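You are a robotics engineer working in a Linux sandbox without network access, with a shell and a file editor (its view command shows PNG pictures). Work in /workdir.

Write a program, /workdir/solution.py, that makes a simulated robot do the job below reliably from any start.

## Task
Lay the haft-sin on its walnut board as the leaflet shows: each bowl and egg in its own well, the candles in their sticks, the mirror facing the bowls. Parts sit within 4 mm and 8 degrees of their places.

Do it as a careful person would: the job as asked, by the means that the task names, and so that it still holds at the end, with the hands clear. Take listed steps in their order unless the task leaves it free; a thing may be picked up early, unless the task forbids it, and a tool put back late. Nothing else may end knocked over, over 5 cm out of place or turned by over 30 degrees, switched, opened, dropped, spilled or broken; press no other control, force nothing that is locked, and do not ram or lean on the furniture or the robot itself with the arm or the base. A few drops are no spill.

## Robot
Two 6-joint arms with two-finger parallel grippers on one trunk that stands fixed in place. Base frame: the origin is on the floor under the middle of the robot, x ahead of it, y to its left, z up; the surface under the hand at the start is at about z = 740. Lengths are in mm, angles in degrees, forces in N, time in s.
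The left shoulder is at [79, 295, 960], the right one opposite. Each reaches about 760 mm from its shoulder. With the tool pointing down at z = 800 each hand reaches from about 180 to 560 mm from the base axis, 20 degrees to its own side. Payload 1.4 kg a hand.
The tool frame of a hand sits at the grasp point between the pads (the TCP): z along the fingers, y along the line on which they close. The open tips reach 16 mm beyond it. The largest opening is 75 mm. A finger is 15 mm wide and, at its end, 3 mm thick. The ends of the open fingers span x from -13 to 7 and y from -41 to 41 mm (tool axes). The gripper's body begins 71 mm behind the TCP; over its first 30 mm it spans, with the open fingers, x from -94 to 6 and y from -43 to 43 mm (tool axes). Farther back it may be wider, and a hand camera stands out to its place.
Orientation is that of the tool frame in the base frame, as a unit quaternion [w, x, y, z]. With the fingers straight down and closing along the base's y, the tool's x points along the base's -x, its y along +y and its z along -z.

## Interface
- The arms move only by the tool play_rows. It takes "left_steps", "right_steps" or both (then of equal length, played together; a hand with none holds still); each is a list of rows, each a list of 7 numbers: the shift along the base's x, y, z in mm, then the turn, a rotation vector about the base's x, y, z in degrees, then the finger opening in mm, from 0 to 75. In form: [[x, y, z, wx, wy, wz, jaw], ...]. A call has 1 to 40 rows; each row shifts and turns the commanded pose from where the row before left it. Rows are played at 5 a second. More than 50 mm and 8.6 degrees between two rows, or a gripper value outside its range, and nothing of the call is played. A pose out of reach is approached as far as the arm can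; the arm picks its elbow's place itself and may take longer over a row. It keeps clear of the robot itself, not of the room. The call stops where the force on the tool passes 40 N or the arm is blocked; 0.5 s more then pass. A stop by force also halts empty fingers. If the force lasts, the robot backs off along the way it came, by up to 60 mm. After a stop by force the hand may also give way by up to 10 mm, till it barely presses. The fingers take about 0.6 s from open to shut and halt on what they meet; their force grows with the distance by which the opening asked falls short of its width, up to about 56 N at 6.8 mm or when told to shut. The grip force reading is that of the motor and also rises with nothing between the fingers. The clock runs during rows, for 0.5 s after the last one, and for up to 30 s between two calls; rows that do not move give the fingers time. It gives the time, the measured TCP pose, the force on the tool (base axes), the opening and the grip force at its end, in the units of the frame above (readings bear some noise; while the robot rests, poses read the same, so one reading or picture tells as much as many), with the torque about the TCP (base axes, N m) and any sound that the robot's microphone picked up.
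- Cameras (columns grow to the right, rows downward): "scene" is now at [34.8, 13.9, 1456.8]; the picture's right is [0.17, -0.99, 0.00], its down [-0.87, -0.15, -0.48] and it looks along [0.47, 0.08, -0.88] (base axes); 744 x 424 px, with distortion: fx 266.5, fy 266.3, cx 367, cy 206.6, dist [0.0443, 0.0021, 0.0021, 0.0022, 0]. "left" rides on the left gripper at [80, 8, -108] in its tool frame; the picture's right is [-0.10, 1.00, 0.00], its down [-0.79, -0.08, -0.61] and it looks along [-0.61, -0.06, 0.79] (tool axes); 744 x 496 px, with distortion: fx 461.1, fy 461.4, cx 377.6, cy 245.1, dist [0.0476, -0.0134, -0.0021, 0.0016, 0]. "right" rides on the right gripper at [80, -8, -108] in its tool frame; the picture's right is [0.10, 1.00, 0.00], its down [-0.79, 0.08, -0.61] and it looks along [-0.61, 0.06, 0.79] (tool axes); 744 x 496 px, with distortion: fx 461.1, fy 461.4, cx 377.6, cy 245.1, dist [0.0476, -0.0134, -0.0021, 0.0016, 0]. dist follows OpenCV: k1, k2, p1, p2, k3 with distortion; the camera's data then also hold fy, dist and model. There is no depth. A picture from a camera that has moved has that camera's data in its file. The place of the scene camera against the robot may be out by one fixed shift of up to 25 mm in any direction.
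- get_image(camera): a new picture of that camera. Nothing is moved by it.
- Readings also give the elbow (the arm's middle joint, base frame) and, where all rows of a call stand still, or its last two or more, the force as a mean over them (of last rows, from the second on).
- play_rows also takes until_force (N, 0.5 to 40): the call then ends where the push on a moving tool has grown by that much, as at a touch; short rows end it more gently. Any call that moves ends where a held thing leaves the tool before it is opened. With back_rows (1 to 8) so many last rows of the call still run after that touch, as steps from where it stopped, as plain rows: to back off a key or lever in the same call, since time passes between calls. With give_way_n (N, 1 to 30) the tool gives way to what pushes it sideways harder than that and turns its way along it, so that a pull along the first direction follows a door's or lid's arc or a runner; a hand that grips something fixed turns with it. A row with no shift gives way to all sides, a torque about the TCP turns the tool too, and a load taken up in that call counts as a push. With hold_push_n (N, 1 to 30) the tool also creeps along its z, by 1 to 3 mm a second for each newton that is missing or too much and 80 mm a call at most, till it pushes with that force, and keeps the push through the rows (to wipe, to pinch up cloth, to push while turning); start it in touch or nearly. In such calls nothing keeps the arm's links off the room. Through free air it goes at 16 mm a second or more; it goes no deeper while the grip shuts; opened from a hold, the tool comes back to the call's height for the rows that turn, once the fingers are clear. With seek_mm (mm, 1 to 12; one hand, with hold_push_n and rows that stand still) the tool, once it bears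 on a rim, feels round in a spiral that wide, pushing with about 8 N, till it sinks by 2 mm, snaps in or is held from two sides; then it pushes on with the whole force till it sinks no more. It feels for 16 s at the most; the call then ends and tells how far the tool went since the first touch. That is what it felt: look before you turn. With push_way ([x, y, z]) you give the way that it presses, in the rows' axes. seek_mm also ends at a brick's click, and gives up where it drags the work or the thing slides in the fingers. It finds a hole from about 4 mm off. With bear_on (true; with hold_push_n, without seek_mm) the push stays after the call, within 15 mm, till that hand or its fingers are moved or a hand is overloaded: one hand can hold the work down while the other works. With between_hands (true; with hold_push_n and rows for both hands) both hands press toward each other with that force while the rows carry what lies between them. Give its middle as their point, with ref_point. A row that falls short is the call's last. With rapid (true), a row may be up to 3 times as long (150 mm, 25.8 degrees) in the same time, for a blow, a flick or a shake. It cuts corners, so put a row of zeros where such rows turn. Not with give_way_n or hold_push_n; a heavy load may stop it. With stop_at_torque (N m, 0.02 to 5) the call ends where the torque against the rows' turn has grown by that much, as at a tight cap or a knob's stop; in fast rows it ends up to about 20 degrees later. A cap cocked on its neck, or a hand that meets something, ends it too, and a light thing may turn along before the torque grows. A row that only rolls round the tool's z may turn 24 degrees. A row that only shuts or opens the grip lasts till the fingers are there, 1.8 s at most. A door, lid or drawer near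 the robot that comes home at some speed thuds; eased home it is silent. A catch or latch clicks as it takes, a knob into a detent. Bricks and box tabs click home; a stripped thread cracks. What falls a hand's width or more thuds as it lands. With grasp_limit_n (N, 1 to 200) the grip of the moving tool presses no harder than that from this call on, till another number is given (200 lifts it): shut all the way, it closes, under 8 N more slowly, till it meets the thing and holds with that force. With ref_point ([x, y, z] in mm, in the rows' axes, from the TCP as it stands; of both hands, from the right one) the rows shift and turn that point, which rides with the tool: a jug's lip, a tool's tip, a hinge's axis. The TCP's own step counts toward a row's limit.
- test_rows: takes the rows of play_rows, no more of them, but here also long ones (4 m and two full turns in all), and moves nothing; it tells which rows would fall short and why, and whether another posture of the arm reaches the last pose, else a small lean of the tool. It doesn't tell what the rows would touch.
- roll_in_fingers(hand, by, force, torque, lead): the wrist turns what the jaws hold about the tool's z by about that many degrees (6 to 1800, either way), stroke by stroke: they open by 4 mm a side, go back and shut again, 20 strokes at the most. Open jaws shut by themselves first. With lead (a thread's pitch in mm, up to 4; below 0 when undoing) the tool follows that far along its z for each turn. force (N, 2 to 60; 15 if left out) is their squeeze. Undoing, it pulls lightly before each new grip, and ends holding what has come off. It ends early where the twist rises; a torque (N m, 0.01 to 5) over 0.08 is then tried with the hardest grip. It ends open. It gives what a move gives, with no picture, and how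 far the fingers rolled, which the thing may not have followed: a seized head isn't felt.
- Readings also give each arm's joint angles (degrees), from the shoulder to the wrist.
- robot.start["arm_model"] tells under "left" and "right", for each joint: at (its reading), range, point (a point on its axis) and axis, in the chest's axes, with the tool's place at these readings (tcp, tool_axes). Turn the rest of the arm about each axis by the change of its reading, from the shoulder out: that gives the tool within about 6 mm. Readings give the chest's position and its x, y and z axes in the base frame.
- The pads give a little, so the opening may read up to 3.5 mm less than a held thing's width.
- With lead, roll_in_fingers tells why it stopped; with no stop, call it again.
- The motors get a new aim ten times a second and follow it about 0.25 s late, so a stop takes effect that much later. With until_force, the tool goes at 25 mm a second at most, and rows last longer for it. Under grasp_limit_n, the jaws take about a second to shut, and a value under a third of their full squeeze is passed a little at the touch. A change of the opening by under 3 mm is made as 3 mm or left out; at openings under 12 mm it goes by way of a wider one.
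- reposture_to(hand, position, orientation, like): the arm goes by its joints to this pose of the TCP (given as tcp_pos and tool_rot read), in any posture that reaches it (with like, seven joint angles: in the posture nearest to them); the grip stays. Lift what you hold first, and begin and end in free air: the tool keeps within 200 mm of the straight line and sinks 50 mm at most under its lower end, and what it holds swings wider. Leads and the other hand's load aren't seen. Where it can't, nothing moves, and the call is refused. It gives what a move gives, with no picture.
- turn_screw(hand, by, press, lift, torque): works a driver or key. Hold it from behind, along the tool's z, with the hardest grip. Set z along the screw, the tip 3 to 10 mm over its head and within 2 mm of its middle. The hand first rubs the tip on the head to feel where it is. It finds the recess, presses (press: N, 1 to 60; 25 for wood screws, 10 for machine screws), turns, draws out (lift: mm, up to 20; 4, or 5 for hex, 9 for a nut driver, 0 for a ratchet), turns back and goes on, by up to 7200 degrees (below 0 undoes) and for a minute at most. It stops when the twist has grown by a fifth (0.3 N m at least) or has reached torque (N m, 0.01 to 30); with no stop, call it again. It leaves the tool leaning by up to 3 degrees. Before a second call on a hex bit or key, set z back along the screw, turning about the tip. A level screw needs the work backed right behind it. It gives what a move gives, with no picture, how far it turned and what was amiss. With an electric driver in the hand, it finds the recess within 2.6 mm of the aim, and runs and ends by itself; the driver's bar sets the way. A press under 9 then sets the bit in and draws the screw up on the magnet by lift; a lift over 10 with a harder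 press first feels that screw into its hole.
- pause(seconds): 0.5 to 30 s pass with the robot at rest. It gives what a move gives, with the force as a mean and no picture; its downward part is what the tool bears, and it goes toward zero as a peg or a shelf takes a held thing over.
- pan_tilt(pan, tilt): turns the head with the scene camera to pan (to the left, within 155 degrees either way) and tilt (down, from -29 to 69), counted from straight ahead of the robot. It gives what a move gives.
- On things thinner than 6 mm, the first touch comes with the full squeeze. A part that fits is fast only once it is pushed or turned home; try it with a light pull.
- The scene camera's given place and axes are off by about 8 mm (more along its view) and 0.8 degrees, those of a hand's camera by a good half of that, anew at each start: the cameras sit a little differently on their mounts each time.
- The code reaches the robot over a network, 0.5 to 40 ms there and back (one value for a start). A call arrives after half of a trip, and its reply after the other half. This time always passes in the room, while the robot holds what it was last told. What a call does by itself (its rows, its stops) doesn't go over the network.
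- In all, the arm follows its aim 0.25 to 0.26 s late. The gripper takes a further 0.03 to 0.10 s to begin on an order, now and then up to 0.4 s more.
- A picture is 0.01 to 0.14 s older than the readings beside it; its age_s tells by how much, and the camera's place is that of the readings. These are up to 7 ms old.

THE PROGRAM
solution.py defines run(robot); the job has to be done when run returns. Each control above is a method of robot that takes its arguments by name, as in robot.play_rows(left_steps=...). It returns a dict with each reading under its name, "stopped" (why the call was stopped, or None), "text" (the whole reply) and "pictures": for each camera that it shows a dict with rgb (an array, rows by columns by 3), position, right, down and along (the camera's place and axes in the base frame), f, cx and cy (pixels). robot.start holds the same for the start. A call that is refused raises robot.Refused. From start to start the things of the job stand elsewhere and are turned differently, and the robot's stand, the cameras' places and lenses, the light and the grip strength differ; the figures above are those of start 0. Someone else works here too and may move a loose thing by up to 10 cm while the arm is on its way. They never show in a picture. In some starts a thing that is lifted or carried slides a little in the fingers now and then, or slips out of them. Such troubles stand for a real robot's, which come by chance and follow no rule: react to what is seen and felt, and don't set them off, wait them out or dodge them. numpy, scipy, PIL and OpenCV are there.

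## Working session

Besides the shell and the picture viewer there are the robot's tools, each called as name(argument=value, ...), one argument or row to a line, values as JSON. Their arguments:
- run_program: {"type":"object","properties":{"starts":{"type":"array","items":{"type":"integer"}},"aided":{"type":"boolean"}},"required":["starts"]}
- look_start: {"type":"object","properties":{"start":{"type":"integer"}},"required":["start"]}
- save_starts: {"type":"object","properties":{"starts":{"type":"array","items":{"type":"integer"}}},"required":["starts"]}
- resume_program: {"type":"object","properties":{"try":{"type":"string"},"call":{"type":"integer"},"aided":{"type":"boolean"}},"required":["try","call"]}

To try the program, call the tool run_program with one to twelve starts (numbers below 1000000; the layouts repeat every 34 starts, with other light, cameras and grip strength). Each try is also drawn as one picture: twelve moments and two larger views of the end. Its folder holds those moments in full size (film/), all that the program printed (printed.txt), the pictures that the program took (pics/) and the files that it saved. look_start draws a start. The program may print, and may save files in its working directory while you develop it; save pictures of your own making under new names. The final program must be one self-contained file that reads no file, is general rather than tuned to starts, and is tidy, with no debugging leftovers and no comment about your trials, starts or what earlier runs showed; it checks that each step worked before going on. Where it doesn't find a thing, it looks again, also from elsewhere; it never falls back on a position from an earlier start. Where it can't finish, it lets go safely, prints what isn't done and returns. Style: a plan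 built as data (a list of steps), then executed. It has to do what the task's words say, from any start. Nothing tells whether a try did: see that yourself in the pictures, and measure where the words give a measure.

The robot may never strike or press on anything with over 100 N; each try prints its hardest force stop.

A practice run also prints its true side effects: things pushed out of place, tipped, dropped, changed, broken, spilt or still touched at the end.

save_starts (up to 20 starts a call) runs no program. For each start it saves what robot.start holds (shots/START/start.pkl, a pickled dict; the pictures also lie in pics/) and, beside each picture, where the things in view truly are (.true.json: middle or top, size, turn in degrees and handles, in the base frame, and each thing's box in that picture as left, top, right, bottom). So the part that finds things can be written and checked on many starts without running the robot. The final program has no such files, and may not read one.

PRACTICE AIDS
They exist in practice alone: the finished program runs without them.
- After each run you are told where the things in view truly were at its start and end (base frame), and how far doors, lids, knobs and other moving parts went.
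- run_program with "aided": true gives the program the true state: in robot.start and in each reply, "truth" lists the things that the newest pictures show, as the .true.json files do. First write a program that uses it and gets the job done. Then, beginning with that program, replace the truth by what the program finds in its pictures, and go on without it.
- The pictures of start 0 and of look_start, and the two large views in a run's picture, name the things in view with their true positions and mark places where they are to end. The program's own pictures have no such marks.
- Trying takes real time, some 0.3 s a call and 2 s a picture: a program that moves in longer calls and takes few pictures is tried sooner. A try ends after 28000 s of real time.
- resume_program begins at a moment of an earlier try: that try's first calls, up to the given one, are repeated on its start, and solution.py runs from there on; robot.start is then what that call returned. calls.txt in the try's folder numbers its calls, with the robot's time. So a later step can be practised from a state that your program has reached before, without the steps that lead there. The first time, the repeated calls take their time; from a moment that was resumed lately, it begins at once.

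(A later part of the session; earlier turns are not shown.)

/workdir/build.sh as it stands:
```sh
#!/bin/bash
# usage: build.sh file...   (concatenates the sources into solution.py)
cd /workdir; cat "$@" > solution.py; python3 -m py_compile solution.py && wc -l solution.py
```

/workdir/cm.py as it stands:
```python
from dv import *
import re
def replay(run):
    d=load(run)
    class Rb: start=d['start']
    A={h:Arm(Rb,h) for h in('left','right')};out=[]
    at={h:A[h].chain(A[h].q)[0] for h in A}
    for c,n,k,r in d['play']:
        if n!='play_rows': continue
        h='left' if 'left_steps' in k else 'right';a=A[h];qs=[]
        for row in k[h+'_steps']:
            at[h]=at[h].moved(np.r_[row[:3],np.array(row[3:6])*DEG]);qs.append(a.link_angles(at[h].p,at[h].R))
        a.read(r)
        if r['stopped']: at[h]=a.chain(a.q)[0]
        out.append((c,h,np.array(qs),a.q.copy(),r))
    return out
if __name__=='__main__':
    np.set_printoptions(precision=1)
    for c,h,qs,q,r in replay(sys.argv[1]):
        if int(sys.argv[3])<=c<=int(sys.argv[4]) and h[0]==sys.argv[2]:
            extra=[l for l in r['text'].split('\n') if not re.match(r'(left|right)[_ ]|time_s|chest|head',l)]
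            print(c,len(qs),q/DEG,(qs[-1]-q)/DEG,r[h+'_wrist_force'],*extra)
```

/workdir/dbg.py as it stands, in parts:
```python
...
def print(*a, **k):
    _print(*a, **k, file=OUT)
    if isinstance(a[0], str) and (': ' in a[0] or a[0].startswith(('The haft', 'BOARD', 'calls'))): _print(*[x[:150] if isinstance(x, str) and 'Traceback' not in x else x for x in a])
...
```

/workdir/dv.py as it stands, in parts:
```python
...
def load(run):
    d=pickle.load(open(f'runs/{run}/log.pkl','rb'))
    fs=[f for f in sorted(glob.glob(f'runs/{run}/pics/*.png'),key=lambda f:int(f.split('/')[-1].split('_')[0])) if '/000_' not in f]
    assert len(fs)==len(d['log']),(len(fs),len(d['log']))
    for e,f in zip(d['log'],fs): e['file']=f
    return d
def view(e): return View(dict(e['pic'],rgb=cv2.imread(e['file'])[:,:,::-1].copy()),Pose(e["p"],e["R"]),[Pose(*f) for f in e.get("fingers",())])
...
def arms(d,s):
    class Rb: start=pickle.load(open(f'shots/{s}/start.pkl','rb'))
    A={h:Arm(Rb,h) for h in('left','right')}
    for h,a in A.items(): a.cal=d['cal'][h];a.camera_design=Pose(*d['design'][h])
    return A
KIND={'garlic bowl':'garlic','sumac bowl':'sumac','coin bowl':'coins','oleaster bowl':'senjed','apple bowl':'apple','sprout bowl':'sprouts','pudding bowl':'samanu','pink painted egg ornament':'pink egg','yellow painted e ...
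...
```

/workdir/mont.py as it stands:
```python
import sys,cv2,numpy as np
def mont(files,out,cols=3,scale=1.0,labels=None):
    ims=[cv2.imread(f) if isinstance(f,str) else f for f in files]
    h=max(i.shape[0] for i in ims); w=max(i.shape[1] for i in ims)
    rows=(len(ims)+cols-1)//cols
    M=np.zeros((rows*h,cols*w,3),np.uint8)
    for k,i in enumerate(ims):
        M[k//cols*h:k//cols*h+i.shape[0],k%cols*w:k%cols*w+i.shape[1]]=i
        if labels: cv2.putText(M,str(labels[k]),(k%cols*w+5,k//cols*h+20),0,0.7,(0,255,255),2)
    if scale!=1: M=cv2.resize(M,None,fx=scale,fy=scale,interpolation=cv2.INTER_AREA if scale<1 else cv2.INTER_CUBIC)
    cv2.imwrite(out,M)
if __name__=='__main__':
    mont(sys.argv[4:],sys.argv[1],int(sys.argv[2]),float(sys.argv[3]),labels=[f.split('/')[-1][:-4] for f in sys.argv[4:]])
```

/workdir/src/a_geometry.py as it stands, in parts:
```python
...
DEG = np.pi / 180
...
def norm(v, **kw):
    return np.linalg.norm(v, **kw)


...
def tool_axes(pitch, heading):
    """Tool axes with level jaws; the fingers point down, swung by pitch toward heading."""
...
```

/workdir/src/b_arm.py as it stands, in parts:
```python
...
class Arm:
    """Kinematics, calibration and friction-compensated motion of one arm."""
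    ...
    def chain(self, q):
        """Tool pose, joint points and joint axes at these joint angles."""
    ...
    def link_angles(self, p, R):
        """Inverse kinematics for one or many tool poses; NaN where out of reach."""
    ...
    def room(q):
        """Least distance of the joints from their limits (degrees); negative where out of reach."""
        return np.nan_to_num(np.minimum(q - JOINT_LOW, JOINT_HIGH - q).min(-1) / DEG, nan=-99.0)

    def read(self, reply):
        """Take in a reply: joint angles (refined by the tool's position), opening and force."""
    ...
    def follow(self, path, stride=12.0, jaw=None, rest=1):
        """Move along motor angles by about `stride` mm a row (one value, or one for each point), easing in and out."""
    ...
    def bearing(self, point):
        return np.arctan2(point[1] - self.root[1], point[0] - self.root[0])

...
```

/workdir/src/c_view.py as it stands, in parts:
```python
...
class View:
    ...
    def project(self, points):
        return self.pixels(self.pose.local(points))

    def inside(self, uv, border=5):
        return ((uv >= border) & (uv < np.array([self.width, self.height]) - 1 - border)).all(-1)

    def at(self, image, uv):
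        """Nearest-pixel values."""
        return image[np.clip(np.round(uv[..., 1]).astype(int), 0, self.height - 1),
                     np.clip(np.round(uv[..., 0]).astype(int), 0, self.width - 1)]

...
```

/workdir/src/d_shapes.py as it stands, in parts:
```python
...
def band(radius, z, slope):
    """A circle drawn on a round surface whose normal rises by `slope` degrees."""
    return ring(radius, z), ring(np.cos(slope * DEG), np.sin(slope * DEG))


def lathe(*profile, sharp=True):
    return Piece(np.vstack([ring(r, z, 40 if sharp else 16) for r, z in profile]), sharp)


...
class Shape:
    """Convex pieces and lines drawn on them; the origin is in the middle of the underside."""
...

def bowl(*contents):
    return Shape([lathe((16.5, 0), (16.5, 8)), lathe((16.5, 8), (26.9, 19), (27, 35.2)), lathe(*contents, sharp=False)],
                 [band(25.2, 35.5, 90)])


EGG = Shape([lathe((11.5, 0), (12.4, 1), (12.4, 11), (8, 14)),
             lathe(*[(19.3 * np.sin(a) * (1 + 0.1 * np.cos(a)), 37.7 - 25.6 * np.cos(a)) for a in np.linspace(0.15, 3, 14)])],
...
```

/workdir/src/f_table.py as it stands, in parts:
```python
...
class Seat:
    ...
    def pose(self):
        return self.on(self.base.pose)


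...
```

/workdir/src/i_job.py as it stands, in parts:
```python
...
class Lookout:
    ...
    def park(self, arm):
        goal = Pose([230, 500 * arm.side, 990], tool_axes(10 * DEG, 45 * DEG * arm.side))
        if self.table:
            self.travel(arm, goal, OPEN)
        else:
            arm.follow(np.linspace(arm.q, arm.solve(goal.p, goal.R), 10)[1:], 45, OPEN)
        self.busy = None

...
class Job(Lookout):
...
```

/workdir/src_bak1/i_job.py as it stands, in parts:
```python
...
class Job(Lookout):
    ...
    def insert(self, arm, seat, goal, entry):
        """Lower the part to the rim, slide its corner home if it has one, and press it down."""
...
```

```bash
cd /workdir; export OMP_NUM_THREADS=1; python3 - <<'E'
p='src/d_shapes.py';s=open(p).read()
a=s.index('def bowl(*contents)');b=s.index('EGG = Shape')
s=s[:a]+'''def bowl(*contents):
    return Shape([lathe((16.3, 0), (16.3, 6.6)), lathe((16.3, 6.6), (23.2, 15), (26.5, 20), (27, 34.8)), lathe(*contents, sharp=False)],
                 [band(25.2, 34.4, 90), band(27, 30.7, 0)])


'''+s[b:]
s=s.replace('band(25.2, 34.4, 90)','band(25.2, 34.6, 90)')
open(p,'w').write(s)
E
grep -n "^==\|: \|FOUND" runs/018_start102/log.txt | sed -n 20,70p; python3 - <<'E'
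from dv import *
for s in (102,104,107,108,110,115,120,126):
    L=load(f'018_start{s}')['log'];last={}
    for i,e in enumerate(L):
        for t in e['truth']:
            if 'candle' in t['name']: continue
            n=t['name'];c=np.array(t['centre'])
            held=e['load'] is not None and e['things'][e['load']][0]==KIND.get(n)
            if n in last and not held and not last[n][2] and norm(c-last[n][1])>3: print(s,n,last[n][0],i,e['tag'],last[n][1],c,t.get('tilt'))
            last[n]=(i,c,held)
print({t['name'] for e in L for t in e['truth']})
E
```

```text
474:== pink egg pink egg left 30 pink egg 8
477:pink egg: the pink egg isn't where it was; trying again
483:FOUND pink egg [1.  0.6 0. ] 0.5374449339207048
484:== pink egg pink egg left 30 pink egg 9
487:pink egg: the pink egg isn't where it was; trying again
493:FOUND pink egg [-1.1 -0.5  0. ] 0.5833333333333334
494:== pink egg pink egg left 30 pink egg 8
497:pink egg: the pink egg isn't where it was; trying again
503:FOUND pink egg [1.4 0.5 0. ] 0.5431034482758621
504:== pink egg pink egg left 30 pink egg 10
507:pink egg: the pink egg isn't where it was; trying again
513:FOUND pink egg [ 0.8 -0.2  0. ] 0.5630630630630631
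514:== pink egg pink egg left 40 pink egg 12
517:pink egg: the pink egg isn't where it was; trying again
523:FOUND pink egg [-1.8 -0.3  0. ] 0.6068376068376068
524:== pink egg pink egg left 30 pink egg 8
530:pink egg: the grip missed the pink egg; trying again
536:FOUND pink egg [ 3.6 16.7  0.1] 0.521551724137931
537:pink egg: too many tries have failed
538:== yellow egg yellow egg left 25 yellow egg 2
563:== garlic garlic left 15 garlic 0
566:garlic: the garlic isn't where it was; trying again
575:FOUND garlic [67.6 48.7  0. ] 0.7816645390928124
576:== garlic garlic left 15 garlic 0
600:== sumac sumac left 15 sumac 0
624:== coins coins left 15 coins 0
651:== senjed senjed left 15 senjed 0
694:== pink egg pink egg left 45 pink egg 8
697:pink egg: the pink egg isn't where it was; trying again
703:FOUND pink egg [-0.6  0.5  0. ] 0.5336134453781513
704:== pink egg pink egg left 40 pink egg 8
707:pink egg: the pink egg isn't where it was; trying again
713:FOUND pink egg [-0.4 -0.2  0. ] 0.5191489361702127
714:== pink egg pink egg left 40 pink egg 8
717:pink egg: the pink egg isn't where it was; trying again
723:FOUND pink egg [ 1.4 -0.2  0. ] 0.6371308016877637
724:== pink egg pink egg left 45 pink egg 8
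727:pink egg: the pink egg isn't where it was; trying again
733:FOUND pink egg [-0.1  0.7  0. ] 0.5907172995780591
734:== pink egg pink egg left 40 pink egg 8
737:pink egg: the pink egg isn't where it was; trying again
743:FOUND pink egg [ 0.4 -0.6  0. ] 0.5882352941176471
744:== pink egg pink egg left 45 pink egg 9
747:pink egg: the pink egg isn't where it was; trying again
753:FOUND pink egg [-0.7  0.5  0. ] 0.5787234042553191
754:== pink egg pink egg left 40 pink egg 8
757:pink egg: the pink egg isn't where it was; trying again
763:FOUND pink egg [ 0.4 -0.4  0. ] 0.5670995670995671
764:== pink egg pink egg left 45 pink egg 8
767:pink egg: the pink egg isn't where it was; trying again
773:FOUND pink egg [ 0.4 -0.4  0. ] 0.6166666666666667
102 garlic bowl 133 134 pick garlic [328. 362. 772.] [396. 410. 772.] 0
104 apple bowl 212 213 pick garlic [427. 316. 770.] [455. 318. 770.] 90
104 coin bowl 227 228 look_at  [573. 395. 766.] [576. 403. 766.] 159
104 coin bowl 228 229 look_at  [576. 403. 766.] [580. 414. 766.] 159
104 coin bowl 229 230 look_at  [580. 414. 766.] [584. 425. 766.] 159
104 coin bowl 230 231 look_at  [584. 425. 766.] [587. 435. 766.] 159
104 coin bowl 231 232 look_at  [587. 435. 766.] [591. 447. 766.] 159
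104 coin bowl 232 233 look_at  [591. 447. 766.] [594. 457. 766.] 159
104 coin bowl 233 234 look_at  [594. 457. 766.] [598. 466. 766.] 159
104 coin bowl 234 235 look_at  [598. 466. 766.] [602. 478. 766.] 159
104 coin bowl 235 236 look_at  [602. 478. 766.] [603. 486. 766.] 158
110 brass mirror foot 104 105 look_at  [ 365. -327.  756.] [ 384. -314.  756.] 0
110 brass mirror foot 107 108 look_at  [ 384. -314.  756.] [ 388. -321.  756.] 0
110 pink painted egg ornament 172 173 look_at  [ 287. -381.  776.] [ 298. -356.  776.] 0
110 yellow painted egg ornament 172 173 look_at  [ 285. -281.  776.] [ 306. -257.  776.] 0
110 arched mirror 172 173 look_at  [ 457. -326.  801.] [ 477. -321.  801.] 5
110 pink painted egg ornament 175 176 look_at  [ 298. -356.  776.] [ 304. -356.  776.] 0
110 yellow painted egg ornament 175 176 look_at  [ 306. -257.  776.] [ 315. -257.  776.] 0
110 arched mirror 175 176 look_at  [ 477. -321.  801.] [ 476. -326.  801.] 5
110 pink painted egg ornament 178 179 pick mirror [ 304. -356.  776.] [ 307. -358.  776.] 0
110 yellow painted egg ornament 178 179 pick mirror [ 315. -257.  776.] [ 321. -259.  776.] 0
110 pink painted egg ornament 179 180 aim mirror [ 307. -358.  776.] [ 310. -363.  776.] 0
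110 yellow painted egg ornament 179 180 aim mirror [ 321. -259.  776.] [ 322. -264.  776.] 0
110 pink painted egg ornament 180 181 look_at  [ 310. -363.  776.] [ 296. -369.  776.] 0
110 yellow painted egg ornament 180 181 look_at  [ 322. -264.  776.] [ 324. -269.  776.] 0
{'yellow painted egg ornament', 'arched mirror', 'oleaster bowl', 'brass candlestick', 'garlic bowl', 'pudding bowl', 'coin bowl', 'pink painted egg ornament', 'red candle', 'sprout bowl', 'brass mirror foot', 'sumac bowl', 'apple bowl', 'walnut haft-sin board'}
```

```bash
cd /workdir; export OMP_NUM_THREADS=1; grep -n "^==\|: \|FOUND\|STOPPED" runs/018_start104/log.txt | cut -c1-150 | sed -n 8,50p; python3 - <<'E'
from dv import *
L=load('018_start104')['log'];out=[];lab=[];cnt=Counter()
for i,e in enumerate(L):
    for t in e['truth']:
        if t.get('tilt',0)>25 and e['cam']!='scene':
            v=view(e);uv=v.project(np.array(t['centre']));d=norm(t['centre']-v.pose.p)
            if v.inside(uv,40) and d<350 and not v.at(v.finger_mask,uv):
                cnt[t['name']]+=1
                if cnt[t['name']] in(1,2,3,6):
                    h=461*60/d;k=190/h
                    out.append(cv2.warpAffine(v.rgb[:,:,::-1],np.array([[k,0,190-uv[0]*k],[0,k,190-uv[1]*k]]),(380,380),flags=cv2.INTER_CUBIC));lab.append(f"{i} {t['tilt']} {t['centre'][2]}")
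mont(out,'v/m.png',4,1,lab)
E
```

```text
354:== mirror pink egg right 15 stopover 0
378:== mirror mirror right 65 mirror 17
414:== apple apple left 30 apple 2
420:STOPPED 441 stopped in row 5 (left hand): the held thing left the tool; the commanded pose is now the measured one
421:apple: the left arm was stopped: stopped in row 5 (left hand): the held thing left the tool; the commanded pose is now the measured one; trying ag
508:apple: no apple has been found
509:== sprouts sprouts left 25 sprouts 1
536:== samanu samanu left 35 samanu 5
622:== pink egg pink egg right 15 stopover 0
645:== pink egg pink egg left 25 pink egg 1
678:== yellow egg yellow egg right 35 yellow egg 3
684:STOPPED 729 stopped in row 10 (right hand): the held thing left the tool; the commanded pose is now the measured one
685:yellow egg: the right arm was stopped: stopped in row 10 (right hand): the held thing left the tool; the commanded pose is now the measured one; t
743:yellow egg: no yellow egg has been found
744:== garlic garlic left 15 garlic 0
772:== sumac sumac left 15 sumac 0
798:== coins coins left 25 coins 1
804:STOPPED 887 stopped in row 13 (left hand): the held thing left the tool; the commanded pose is now the measured one
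805:coins: the left arm was stopped: stopped in row 13 (left hand): the held thing left the tool; the commanded pose is now the measured one; trying a
889:coins: no coins has been found
890:== senjed senjed left 15 senjed 0
933:apple: no apple has been found
934:yellow egg: no yellow egg has been found
935:coins: no coins has been found
955:Not done: apple, yellow egg, coins
```

View /workdir/v/m.png

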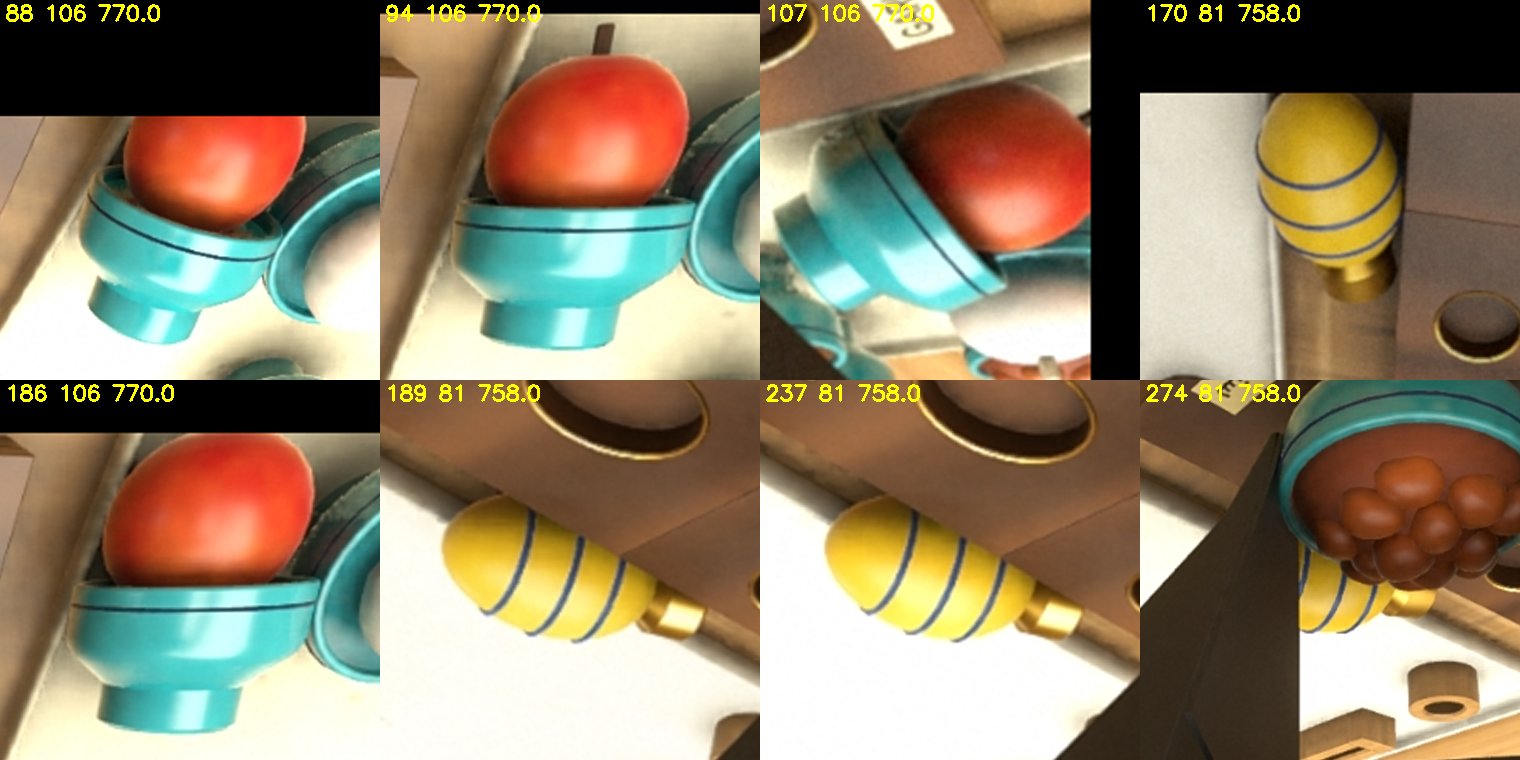

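```bash
cd /workdir; export OMP_NUM_THREADS=1; cat > carry.py <<'E'
from cm import *
for run in sys.argv[1:]:
    d=load(run);L=d['log'];P={c:(h,qs,q,r) for c,h,qs,q,r in replay(run)}
    class Rb: start=d['start']
    A={h:Arm(Rb,h) for h in('left','right')};out=[]
    for i,e in enumerate(L):
        if e['load'] is not None and e['tag'].startswith('pick'):
            a=A[e['cam']];k=e['things'][e['load']];z0=a.chain(e['q'])[0].p[2]
            zs=np.array([a.chain(q)[0].p[2]-z0+k[1][2] for c in range(e['call']+1,L[i+1]['call']) if c in P for q in P[c][1]])
            out.append(f"{k[0]}:{zs.max()-744:.0f}/{len(zs)}")
    print(run,*out)
E
python3 carry.py 018_start{102,104,107,108,115,120,126}; cat plantest.py
```

```text
018_start102 stick:75/25 stick:148/27 pink egg:54/24 foot:148/29 candle:117/23 candle:154/24 mirror:158/28 apple:66/18 sprouts:214/38 samanu:191/35 pink egg:99/17 yellow egg:78/18 garlic:67/18 sumac:129/29 coins:193/33 senjed:126/39
018_start104 stick:79/25 stick:127/26 foot:76/20 foot:75/15 candle:147/29 candle:159/25 yellow egg:49/14 pink egg:48/13 mirror:178/29 apple:181/44 sprouts:217/34 samanu:174/34 pink egg:116/25 pink egg:127/23 yellow egg:195/38 garlic:69/15 sumac:111/28 coins:246/52 senjed:104/31
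018_start107 stick:78/25 stick:146/27 foot:73/31 foot:67/15 candle:144/26 candle:154/23 yellow egg:43/13 mirror:153/28 apple:90/19 sprouts:194/37 samanu:193/35 pink egg:79/23 pink egg:127/21 yellow egg:74/15 garlic:65/19 sumac:133/31 coins:189/31 senjed:129/34
018_start108 stick:157/39 stick:74/16 foot:134/33 foot:63/16 candle:115/24 candle:160/27 mirror:197/32 apple:69/21 sprouts:200/38 samanu:190/37 pink egg:186/40 yellow egg:69/18 garlic:62/16 sumac:130/31 coins:169/32 senjed:110/33
018_start115 stick:141/37 stick:79/15 yellow egg:68/16 foot:157/30 candle:122/27 candle:180/28 mirror:184/32 apple:74/22 sprouts:205/35 samanu:75/18 samanu:126/20 pink egg:171/39 yellow egg:78/21 garlic:62/16 sumac:135/29 coins:139/28 senjed:115/33
018_start120 stick:81/26 stick:146/26 stick:158/26 stick:156/25 stick:156/25 foot:77/19 foot:70/15 candle:125/26 candle:159/25 pink egg:46/15 yellow egg:48/15 mirror:131/27 apple:93/18 sprouts:192/34 samanu:191/34 pink egg:175/35 yellow egg:71/21 garlic:67/15 sumac:108/29 coins:193/33 senjed:130/35
018_start126 stick:81/27 stick:137/26 foot:75/30 foot:65/16 candle:125/27 candle:156/28 pink egg:45/15 yellow egg:48/15 mirror:138/29 apple:92/22 sprouts:195/34 samanu:204/38 pink egg:207/38 yellow egg:72/22 garlic:70/15 sumac:138/30 coins:196/32 senjed:135/36
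from dv import *
import time
def world(s):
    class Rb: start=pickle.load(open(f'shots/{s}/start.pkl','rb'))
    T=[]
    for c in('scene','left','right'):
        j=json.load(open(f'shots/{s}/pics/000_{c}.true.json'));j=j if isinstance(j,list) else j['things']
        for t in j:
            if not any(u['name']==t['name'] and u['centre']==t['centre'] for u in T): T.append(t)
    B=[t for t in T if 'board' in t['name']][0];tb=Table(Pose.upright(np.array(B['centre'])+[0,0,11],(B['yaw']+90)*DEG))
    for t in T:
        if t['name'] in KIND: tb.add(Part(KIND[t['name']],tpose(t)))
    return tb,[Arm(Rb,h) for h in('left','right')]
def txt(tb,p,l):
    t=f"{p.kind[:3]}:{l.arm.name[0]}{l.pitch/DEG:.0f}"+"'"*GRIPS[p.kind].index(l.grip)+('' if l.seat.depth else f'@{l.seat.offset.p[0]:.0f},{l.seat.offset.p[1]:.0f}')
    for w,pose,h in(('P',p.pose,l.pick_heading),('S',l.seat.pose,l.place_heading)):
        tool=grasp_pose(pose,l.grip,l.pitch,pose.yaw+h);e=l.arm.solve(tool.p,tool.R)[2]/DEG
        tools=comings(tool)+goings(tool);op=spare_opening(l.grip)
        g,u=min([(min(tb.clearance(x,op,np.zeros((0,3)),False) for x in tools),'gnd')]+[(min(hand_distance(x,op,u.pose(u.shape.skin)) for x in tools),u.kind) for u in tb.things(p)])
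        if g<7.5: t+=f"[{w}{g:.0f}{u[:4]}]"
        if e<55: t+=f"[{w}e{e:.0f}]"
    return t
if __name__=='__main__':
  for s in range(int(sys.argv[1]),34,2):
    tb,A=world(s);t0=time.time();o=[]
    for st in PLAN:
        base=tb if st.base is None else tb.part_in(st.base);seat=Seat(st.name,base,Pose(st.offset),st.depth);n=0
        while not tb.part_in(st.name) and n<6:
            try: p,l=plan_move(tb,A,st.kind,seat)
            except Trouble as e: o.append(str(e).upper() if 'reach' in str(e) else '');break
            t=txt(tb,p,l);n+=1
            if p.pose.p[2]<749 and p.kind not in HELD_IN_HOLDERS: tb.vacated.append(p.pose)
            p.pose,p.seat=l.seat.pose,l.seat
            if n>1 or '[' in t or '@' in t or p.kind in('mirror','foot'): o.append(t)
    print(s,*o,f'{time.time()-t0:.0f}s',flush=True)
```

View /workdir/runs/018_start104/film.png

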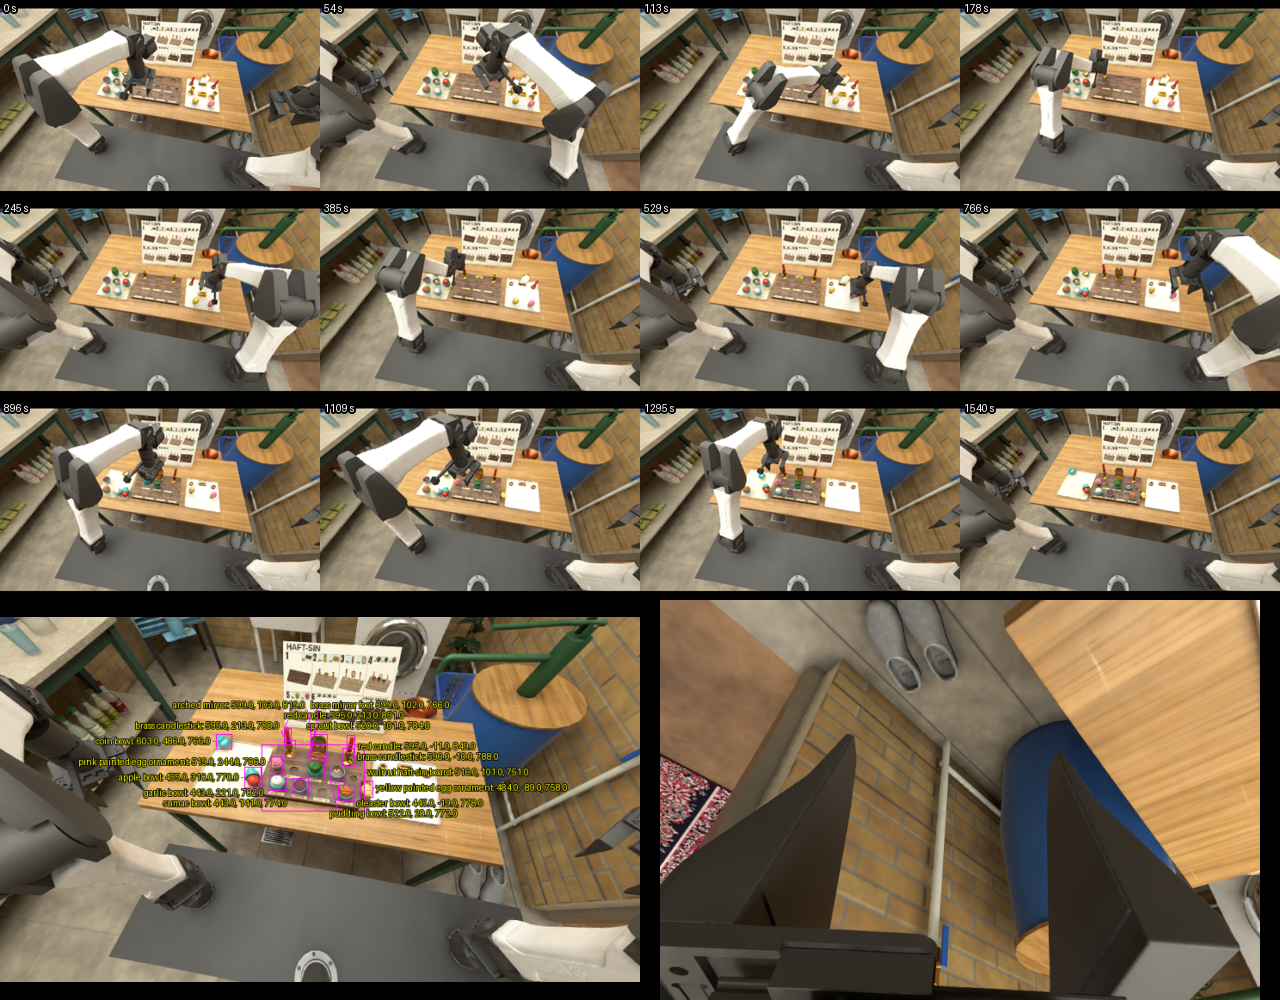

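```bash
cd /workdir; export OMP_NUM_THREADS=1; python3 cm.py 018_start110 r 38 46; python3 - <<'E'
from cm import *
for c,h,qs,q,r in replay('018_start110'):
    if c==43: print(qs[::2]/DEG); print(r['text'])
E
cat > exp3.py <<'E'

def run(robot):
    np.set_printoptions(precision=1, suppress=True, linewidth=200)
    job = Job(robot)
    for arm in job.arms: job.park(arm)
    a = job.arms[1]
    def to(q):
        s = a.chain(np.array(q) * DEG)[0] - a.chain(a.command)[0]
        return [[float(v) for v in np.r_[s[:3], s[3:] / DEG, 75]]]
    q0 = np.array([-4, -10, 115, 60, 97, 13.]) * DEG
    a.follow(np.linspace(a.q, q0, 10)[1:], 40)
    print('at', a.q / DEG, (a.command - a.q) / DEG)
    print(robot.test_rows(right_steps=to([-4, -41, 135, 64, 97, 13]))['text'])
    seen = {}
    for sw in (-4, 45):
      for el in (110, 135, 155, 172):
        for pitch in (150, 180, 215):
            line = []
            for sh in (-55, -45, -35, -25, -15, -5):
                q = [sw, sh, el, pitch - sh - el, 97, 13]
                t = a.chain(np.array(q) * DEG)[0]
                if abs(q[3]) > 88 or t.p[2] < 780: line.append('-'); continue
                text = robot.test_rows(right_steps=to(q))['text']
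                key = ''.join(c for c in text if not c.isdigit())[:160]
                if key not in seen: seen[key] = len(seen); print('TYPE', seen[key], q, t.p, text[:400])
                line.append(f'{seen[key]}({t.p[0]:.0f},{t.p[2]:.0f})')
            print(sw, el, pitch, *line)
    a.follow(np.linspace(a.q, np.array([-4, -41, 135, 64, 97, 13.]) * DEG, 10)[1:], 40)
    print('folded', a.q / DEG, (a.command - a.q) / DEG)
    a.follow(np.linspace(a.q, q0, 10)[1:], 40)
    print('back', a.q / DEG, (a.command - a.q) / DEG)
    t = a.chain(a.command)[0]; x, y, z, w = Rotation.from_matrix(t.R).as_quat()
    r = robot.reposture_to(hand='right', position=[float(v) for v in t.p], orientation=[float(v) for v in (w, x, y, z)], like=[float(v) for v in np.insert(a.command / DEG, 2, 0)])
    print(r['text']); a.read(r)
    print('resync', a.q / DEG, (a.command - a.q) / DEG)
    for d in (1, -1):
        a.follow(np.linspace(a.q, a.q + d * 8 * DEG, 10)[1:], 40)
        print('moved', a.q / DEG, (a.command - a.q) / DEG)
E
./build.sh src/*.py exp3.py
```

```text
39 10 [  9.1  -9.4 117.3  54.7  96.2  18.5] [ 0.7  1.2  0.8 -1.5  1.1  1.1] [0.6, -0.7, 2.0]
41 9 [-22.1  -6.2 114.6  55.4  84.2 -30.6] [-0.5  0.9 -1.   1.2 -0.9 -1. ] [-1.2, 2.1, -2.7]
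43 11 [ -4.2 -41.  134.7  63.8  96.8  12.9] [ 1.6 -2.2  2.5 -1.6  1.8  4.2] [1.8, -2.1, 1.7]
45 12 [-19.6 -10.9 140.1  25.8  90.8  -7.1] [-0.3  0.2  3.  -5.8 -1.8  1. ] [-0.1, 1.3, 1.1]
[[-20.77  -8.72 116.18  56.88  85.67 -28.01]
 [-17.76 -14.4  119.54  58.32  87.81 -20.53]
 [-12.16 -24.98 125.79  61.    91.78  -6.62]
 [ -7.27 -34.22 131.25  63.34  95.26   5.53]
 [ -2.96 -42.37 136.06  65.41  98.32  16.23]
 [ -2.6  -43.17 137.19  62.23  98.57  17.12]]
time_s: 84.5
left_tcp_pos: [219.8, 492.1, 993.4]
left_tool_rot: [0.091, -0.378, 0.921, 0.03]
left_wrist_force: [-0.4, -1.4, -1.1]
left_moment: [-0.01, 0.01, 0.01]
left_gripper_width: 75.0
left_finger_force: 0.0
left_joint angles: [-50.5, -5.3, 0.0, 105.7, 68.7, 88.1, -5.7]
left_elbow: [57.3, 296.0, 1223.1]
right_tcp_pos: [206.3, -320.7, 964.8]
right_tool_rot: [0.198, 0.158, 0.966, -0.043]
right_wrist_force: [1.8, -2.1, 1.7]
right_moment: [0.03, -0.08, 0.02]
right_gripper_width: 75.0
right_finger_force: 0.0
right_joint angles: [-4.2, -41.0, 0.0, 134.7, 63.8, 96.8, 12.9]
right_elbow: [-92.9, -288.9, 1158.9]
right hand out of reach, approached as far as the arm can: row 9 (row 9: the arm would meet the robot's body; short by 3.0 mm and 1.0 degrees)
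right joints allow a turn about the tool's z of: [90.0, 0.0]
chest position: [0.1, 0.1, 959.9]
chest axes: [[1.0, 0.0, 0.0], [0.0, 1.0, 0.0], [0.0, 0.0, 1.0]]
head pan, tilt: [2.9, 63.5]
1774 solution.py
```

run_program(
  starts=[110],
  aided=true,
)

```text
start 110: the program ran to its end; ended at 23 s after 103 calls; force stops 0; side effects: none; picture: runs/019_start110/film.png
truly, at the start (base frame, mm): walnut haft-sin board middle [359.0, -14.0, 751.0], turned -91.0 degrees; garlic bowl middle [286.0, 275.0, 772.0], turned -93.0 degrees; sumac bowl middle [375.0, 391.0, 764.0], turned -93.0 degrees; coin bowl middle [466.0, 264.0, 766.0], turned -97.0 degrees; oleaster bowl middle [291.0, 361.0, 768.0], turned -93.0 degrees; apple bowl middle [366.0, 236.0, 779.0], turned -93.0 degrees; sprout bowl middle [455.0, 351.0, 774.0], turned -93.0 degrees; pudding bowl middle [371.0, 313.0, 762.0], turned -93.0 degrees; pink painted egg ornament middle [288.0, -380.0, 776.0], turned -88.0 degrees; brass candlestick middle [362.0, -249.0, 778.0], turned -88.0 degrees; red candle middle [442.0, -244.0, 786.0], turned -88.0 degrees; yellow painted egg ornament middle [285.0, -280.0, 776.0], turned -88.0 degrees; brass candlestick middle [347.0, -396.0, 778.0], turned 100.0 degrees; red candle middle [447.0, -404.0, 786.0], turned -88.0 degrees; brass mirror foot middle [364.0, -327.0, 756.0], turned -88.0 degrees; arched mirror middle [457.0, -324.0, 801.0], turned -88.0 degrees
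truly, at the end (base frame, mm): walnut haft-sin board middle [359.0, -14.0, 751.0], turned -91.0 degrees; garlic bowl middle [286.0, 275.0, 772.0], turned -93.0 degrees; sumac bowl middle [375.0, 391.0, 764.0], turned -93.0 degrees; coin bowl middle [466.0, 264.0, 766.0], turned -97.0 degrees; oleaster bowl middle [291.0, 361.0, 768.0], turned -93.0 degrees; apple bowl middle [366.0, 236.0, 779.0], turned -93.0 degrees; sprout bowl middle [455.0, 351.0, 774.0], turned -93.0 degrees; pudding bowl middle [371.0, 313.0, 762.0], turned -93.0 degrees; pink painted egg ornament middle [288.0, -380.0, 776.0], turned -88.0 degrees; brass candlestick middle [362.0, -249.0, 778.0], turned -88.0 degrees; red candle middle [442.0, -244.0, 786.0], turned -88.0 degrees; yellow painted egg ornament middle [285.0, -280.0, 776.0], turned -88.0 degrees; brass candlestick middle [347.0, -396.0, 778.0], turned 100.0 degrees; red candle middle [447.0, -404.0, 786.0], turned -88.0 degrees; brass mirror foot middle [364.0, -327.0, 756.0], turned -88.0 degrees; arched mirror middle [457.0, -324.0, 801.0], turned -88.0 degrees
es; no clear posture reaches the last pose from here)
-4 135 215 - - - - - 2(109,939)
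-4 155 150 1(197,898) 1(226,890) 1(253,876) 0(276,858) 0(297,836) 0(313,811)
-4 155 180 2(72,888) 2(100,879) 2(127,865) 2(151,847) 2(171,826) 1(188,800)
-4 155 215 - - - 2(21,915) 2(41,894) 2(58,869)
-4 172 150 1(191,824) 1(207,818) 1(221,808) 1(234,797) 1(245,783) -
-4 172 180 2(66,813) 2(81,807) 2(96,798) 2(108,786) - -
-4 172 215 - 2(-48,875) 2(-34,866) 2(-21,854) 2(-11,841) 2(-3,825)
45 110 150 - 0(147,1075) 0(190,1068) 0(230,1051) 0(268,1024) 0(302,988)
45 110 180 - - - - 0(179,1013) 0(213,977)
45 110 215 - - - - - -
45 135 150 0(151,983) 0(182,977) 0(211,963) 0(239,942) 0(263,915) 0(284,882)
45 135 180 - - 1(122,952) 0(150,931) 0(174,904) 0(195,871)
45 135 215 - - - - - 2(103,939)
TYPE 3 [45, -25, 155, 20, 97, 13] [ 221.4 -153.4  858.1] right hand would fall short: row 1 (row 1: the arm would meet the robot's body; short by 87.0 mm and 20.0 degrees; another posture of the arm reaches the last pose)
45 155 150 1(165,898) 1(186,890) 1(204,876) 3(221,858) 0(236,836) 1(247,811)
45 155 180 2(76,888) 2(97,879) 2(115,865) 2(132,847) 2(147,826) 2(158,800)
45 155 215 - - - 2(40,915) 2(55,894) 2(66,869)
45 172 150 2(161,824) 2(172,818) 2(182,808) 2(191,797) 2(199,783) -
45 172 180 2(72,813) 2(83,807) 2(93,798) 2(102,786) - -
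45 172 215 - 2(-9,875) 2(1,866) 2(10,854) 2(18,841) 2(23,825)
folded [ -3.8 -40.2 134.3  63.9  97.1  13. ] [-0.2 -1.6  1.5  1.2 -0.2 -0.8]
back [ -4.4  -9.7 114.7  60.1  96.7  12.7] [-0.1  0.7 -0.9 -1.3 -0.7  0.3]
time_s: 18.2
left_tcp_pos: [232.9, 504.0, 996.1]
left_tool_rot: [0.092, -0.382, 0.919, 0.039]
left_wrist_force: [1.0, 1.2, 1.7]
left_moment: [-0.06, 0.08, 0.04]
left_gripper_width: 75.0
left_finger_force: 0.0
left_joint angles: [-49.6, -2.0, 0.0, 102.0, 68.5, 89.2, -4.3]
left_elbow: [67.2, 308.0, 1223.9]
right_tcp_pos: [306.9, -328.7, 971.9]
right_tool_rot: [0.134, 0.154, 0.978, -0.049]
right_wrist_force: [-2.6, 0.3, -1.0]
right_moment: [-0.03, 0.04, 0.01]
right_gripper_width: 75.0
right_finger_force: 0.1
right_joint angles: [-4.4, -9.8, 0.0, 114.7, 60.1, 96.7, 12.7]
right_elbow: [35.0, -298.0, 1219.9]
chest position: [0.1, 0.1, 959.9]
chest axes: [[1.0, 0.0, 0.0], [0.0, 1.0, 0.0], [0.0, 0.0, 1.0]]
head pan, tilt: [2.9, 63.5]
resync [ -4.4  -9.8 114.7  60.1  96.7  12.7] [-0.1  0.8 -0.9 -1.3 -0.7  0.3]
moved [  3.8  -1.8 123.   67.7 104.8  20.8] [0.3 0.9 0.7 1.5 0.8 0.6]
moved [ -3.9 -10.  115.1  59.8  96.9  12.8] [-0.6 -1.2 -1.2 -1.4 -1.1 -0.8]
```

```bash
cd /workdir; export OMP_NUM_THREADS=1; grep TYPE runs/019_start110/printed.txt | cut -c1-330; python3 - <<'E'
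import pickle,glob
for f in sorted(glob.glob('runs/01[5-8]*/log.pkl')):
    d=pickle.load(open(f,'rb'))
    for c,n,k,r in d.get('play',[]):
        for l in r['text'].split('\n'):
            if 'reach' in l: print(f[5:17],c,l[:170])
E
cat > exp3.py <<'E'

def run(robot):
    import pickle
    job = Job(robot)
    for arm in job.arms: job.park(arm)
    rng = np.random.default_rng(0); out = []
    for a in job.arms:
        q0 = np.array([10, 10, 105, 50, 90, 0.]) * DEG
        a.follow(np.linspace(a.q, q0, 10)[1:], 40)
        n = 0
        while n < 350:
            p = np.array([rng.uniform(170, 340), a.side * rng.uniform(-60, 520), rng.choice([rng.uniform(755, 860), rng.uniform(755, 1020)])])
            R = tool_axes(rng.uniform(-45, 70) * DEG, a.bearing(p) + rng.uniform(-100, 100) * DEG)
            q = a.link_angles(p, R)
            if a.room(q) < 2: continue
            n += 1
            qs = np.linspace(a.command, q, 7)
            rows = []
            for u, v in zip(qs, qs[1:]):
                s = a.chain(v)[0] - a.chain(u)[0]; rows.append([float(x) for x in np.r_[s[:3], s[3:] / DEG, 75]])
            out.append((a.name, p, R, q, robot.test_rows(**{a.name + '_steps': rows})['text']))
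        job.park(a)
    pickle.dump(out, open('keep.pkl', 'wb'))
E
./build.sh src/*.py exp3.py
```

```text
TYPE 0 [-4, -45, 110, 85, 97, 13] [ 172.1 -318.3 1075. ] every row is in reach
TYPE 1 [-4, -35, 135, 80, 97, 13] [ 136.5 -315.8  952.4] right hand would fall short: row 1 (row 1: the arm would meet the robot's body; short by 16.0 mm and 2.0 degrees; no clear posture reaches the last pose from here; it does with the tool turned by [-14.0, 4.0, 0.0] degrees about the base axes)
TYPE 2 [-4, -5, 135, 85, 97, 13] [ 109.4 -313.9  939.2] right hand would fall short: row 1 (row 1: the arm would meet the robot's body; short by 18.0 mm and 5.0 degrees; no clear posture reaches the last pose from here)
TYPE 3 [45, -25, 155, 20, 97, 13] [ 221.4 -153.4  858.1] right hand would fall short: row 1 (row 1: the arm would meet the robot's body; short by 87.0 mm and 20.0 degrees; another posture of the arm reaches the last pose)
017_start42/ 43 right hand out of reach, approached as far as the arm can: row 9 (row 9: the arm would meet the robot's body; short by 6.0 mm and 2.0 degrees)
018_start110 43 right hand out of reach, approached as far as the arm can: row 9 (row 9: the arm would meet the robot's body; short by 3.0 mm and 1.0 degrees)
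018_start110 75 right hand out of reach, approached as far as the arm can: row 13 (row 13: the arm can't take that pose from this posture; short by 9.0 mm and 1.0 degrees)
018_start110 86 right hand out of reach, approached as far as the arm can: row 19 (row 19: joint 3, 4 at its end (1 is at the shoulder); short by 3.0 mm and 1.0 degrees)
018_start110 124 right hand out of reach, approached as far as the arm can: row 9 (row 9: the arm would meet the robot's body; short by 11.0 mm and 3.0 degrees)
018_start110 174 right hand out of reach, approached as far as the arm can: row 10 (row 10: the arm would meet the robot's body; short by 4.0 mm and 1.0 degrees)
018_start110 283 right hand out of reach, approached as far as the arm can: row 1 (row 1: joint 4 at its end (1 is at the shoulder); short by 9.0 mm and 2.0 degrees)
018_start110 285 right hand out of reach, approached as far as the arm can: row 1 (row 1: joint 4 at its end (1 is at the shoulder); short by 25.0 mm and 5.0 degrees)
018_start110 589 right hand out of reach, approached as far as the arm can: row 9 (row 9: the arm would meet the robot's body; short by 6.0 mm and 2.0 degrees)
018_start110 705 right hand out of reach, approached as far as the arm can: row 6 (row 6: joint 4 at its end (1 is at the shoulder); short by 13.0 mm and 0.0 degrees)
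018_start110 707 right hand out of reach, approached as far as the arm can: row 1 (row 1: joint 4 at its end (1 is at the shoulder); short by 39.0 mm and 1.0 degrees)
018_start110 731 right hand out of reach, approached as far as the arm can: row 1 (row 1: the arm would meet the robot's body; short by 4.0 mm and 1.0 degrees)
018_start110 735 right hand out of reach, approached as far as the arm can: row 1 (row 1: joint 4 at its end (1 is at the shoulder); short by 4.0 mm and 3.0 degrees)
018_start110 737 right hand out of reach, approached as far as the arm can: row 1 (row 1: joint 4 at its end (1 is at the shoulder); short by 18.0 mm and 7.0 degrees)
018_start110 739 right hand out of reach, approached as far as the arm can: row 1 (row 1: joint 4 at its end (1 is at the shoulder); short by 9.0 mm and 4.0 degrees)
018_start110 742 right hand out of reach, approached as far as the arm can: row 2 (row 2: joint 4 at its end (1 is at the shoulder); short by 3.0 mm and 1.0 degrees)
018_start110 744 right hand out of reach, approached as far as the arm can: row 1 (row 1: joint 4 at its end (1 is at the shoulder); short by 16.0 mm and 6.0 degrees)
018_start110 746 right hand out of reach, approached as far as the arm can: row 1 (row 1: joint 4 at its end (1 is at the shoulder); short by 14.0 mm and 6.0 degrees)
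018_start110 749 right hand out of reach, approached as far as the arm can: row 14 (row 14: the arm would meet the robot's body; short by 5.0 mm and 6.0 degrees)
018_start110 751 right hand out of reach, approached as far as the arm can: row 1 (row 1: joint 6 at its end (1 is at the shoulder); short by 7.0 mm and 3.0 degrees)
018_start110 754 right hand out of reach, approached as far as the arm can: row 9 (row 9: joint 6 at its end (1 is at the shoulder); short by 3.0 mm and 7.0 degrees)
018_start110 756 right hand out of reach, approached as far as the arm can: row 1 (row 1: joint 6 at its end (1 is at the shoulder); short by 5.0 mm and 4.0 degrees)
018_start110 759 right hand out of reach, approached as far as the arm can: row 6 (row 6: joint 6 at its end (1 is at the shoulder); short by 5.0 mm and 6.0 degrees)
018_start110 761 right hand out of reach, approached as far as the arm can: row 1 (row 1: joint 6 at its end (1 is at the shoulder); short by 2.0 mm and 6.0 degrees)
018_start110 794 right hand out of reach, approached as far as the arm can: row 2 (row 2: joint 6 at its end (1 is at the shoulder); short by 14.0 mm and 7.0 degrees)
018_start110 795 right hand out of reach, approached as far as the arm can: row 5 (row 5: the arm would meet the robot's body; short by 7.0 mm and 4.0 degrees)
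018_start110 797 right hand out of reach, approached as far as the arm can: row 5 (row 5: joint 6 at its end (1 is at the shoulder); short by 10.0 mm and 8.0 degrees)
018_start110 800 right hand out of reach, approached as far as the arm can: row 4 (row 4: joint 6 at its end (1 is at the shoulder); short by 3.0 mm and 3.0 degrees)
018_start110 803 right hand out of reach, approached as far as the arm can: row 4 (row 4: joint 6 at its end (1 is at the shoulder); short by 6.0 mm and 6.0 degrees)
018_start110 806 right hand out of reach, approached as far as the arm can: row 15 (row 15: joint 6 at its end (1 is at the shoulder); short by 4.0 mm and 7.0 degrees)
018_start110 811 right hand out of reach, approached as far as the arm can: row 1 (row 1: joint 6 at its end (1 is at the shoulder); short by 4.0 mm and 7.0 degrees)
018_start110 812 right hand out of reach, approached as far as the arm can: row 2 (row 2: the arm would meet the robot's body; short by 23.0 mm and 1.0 degrees)
018_start110 817 right hand out of reach, approached as far as the arm can: row 1 (row 1: the arm would meet the robot's body; short by 32.0 mm and 1.0 degrees)
018_start110 821 right hand out of reach, approached as far as the arm can: row 1 (row 1: the arm would meet the robot's body; short by 23.0 mm and 0.0 degrees)
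018_start110 822 right hand out of reach, approached as far as the arm can: row 1 (row 1: the arm would meet the robot's body; short by 23.0 mm and 1.0 degrees)
1759 solution.py
```

run_program(
  starts=[110],
  aided=true,
)

```text
start 110: the program ran to its end; ended at 36 s after 706 calls; force stops 0; side effects: none; picture: runs/020_start110/film.png
truly, at the start (base frame, mm): walnut haft-sin board middle [359.0, -14.0, 751.0], turned -91.0 degrees; garlic bowl middle [286.0, 275.0, 772.0], turned -93.0 degrees; sumac bowl middle [375.0, 391.0, 764.0], turned -93.0 degrees; coin bowl middle [466.0, 264.0, 766.0], turned -97.0 degrees; oleaster bowl middle [291.0, 361.0, 768.0], turned -93.0 degrees; apple bowl middle [366.0, 236.0, 779.0], turned -93.0 degrees; sprout bowl middle [455.0, 351.0, 774.0], turned -93.0 degrees; pudding bowl middle [371.0, 313.0, 762.0], turned -93.0 degrees; pink painted egg ornament middle [288.0, -380.0, 776.0], turned -88.0 degrees; brass candlestick middle [362.0, -249.0, 778.0], turned -88.0 degrees; red candle middle [442.0, -244.0, 786.0], turned -88.0 degrees; yellow painted egg ornament middle [285.0, -280.0, 776.0], turned -88.0 degrees; brass candlestick middle [347.0, -396.0, 778.0], turned 100.0 degrees; red candle middle [447.0, -404.0, 786.0], turned -88.0 degrees; brass mirror foot middle [364.0, -327.0, 756.0], turned -88.0 degrees; arched mirror middle [457.0, -324.0, 801.0], turned -88.0 degrees
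truly, at the end (base frame, mm): walnut haft-sin board middle [359.0, -14.0, 751.0], turned -91.0 degrees; garlic bowl middle [286.0, 275.0, 772.0], turned -93.0 degrees; sumac bowl middle [375.0, 391.0, 764.0], turned -93.0 degrees; coin bowl middle [466.0, 264.0, 766.0], turned -97.0 degrees; oleaster bowl middle [291.0, 361.0, 768.0], turned -93.0 degrees; apple bowl middle [366.0, 236.0, 779.0], turned -93.0 degrees; sprout bowl middle [455.0, 351.0, 774.0], turned -93.0 degrees; pudding bowl middle [371.0, 313.0, 762.0], turned -93.0 degrees; pink painted egg ornament middle [288.0, -380.0, 776.0], turned -88.0 degrees; brass candlestick middle [362.0, -249.0, 778.0], turned -88.0 degrees; red candle middle [442.0, -244.0, 786.0], turned -88.0 degrees; yellow painted egg ornament middle [285.0, -280.0, 776.0], turned -88.0 degrees; brass candlestick middle [347.0, -396.0, 778.0], turned 100.0 degrees; red candle middle [447.0, -404.0, 786.0], turned -88.0 degrees; brass mirror foot middle [364.0, -327.0, 756.0], turned -88.0 degrees; arched mirror middle [457.0, -324.0, 801.0], turned -88.0 degrees
```

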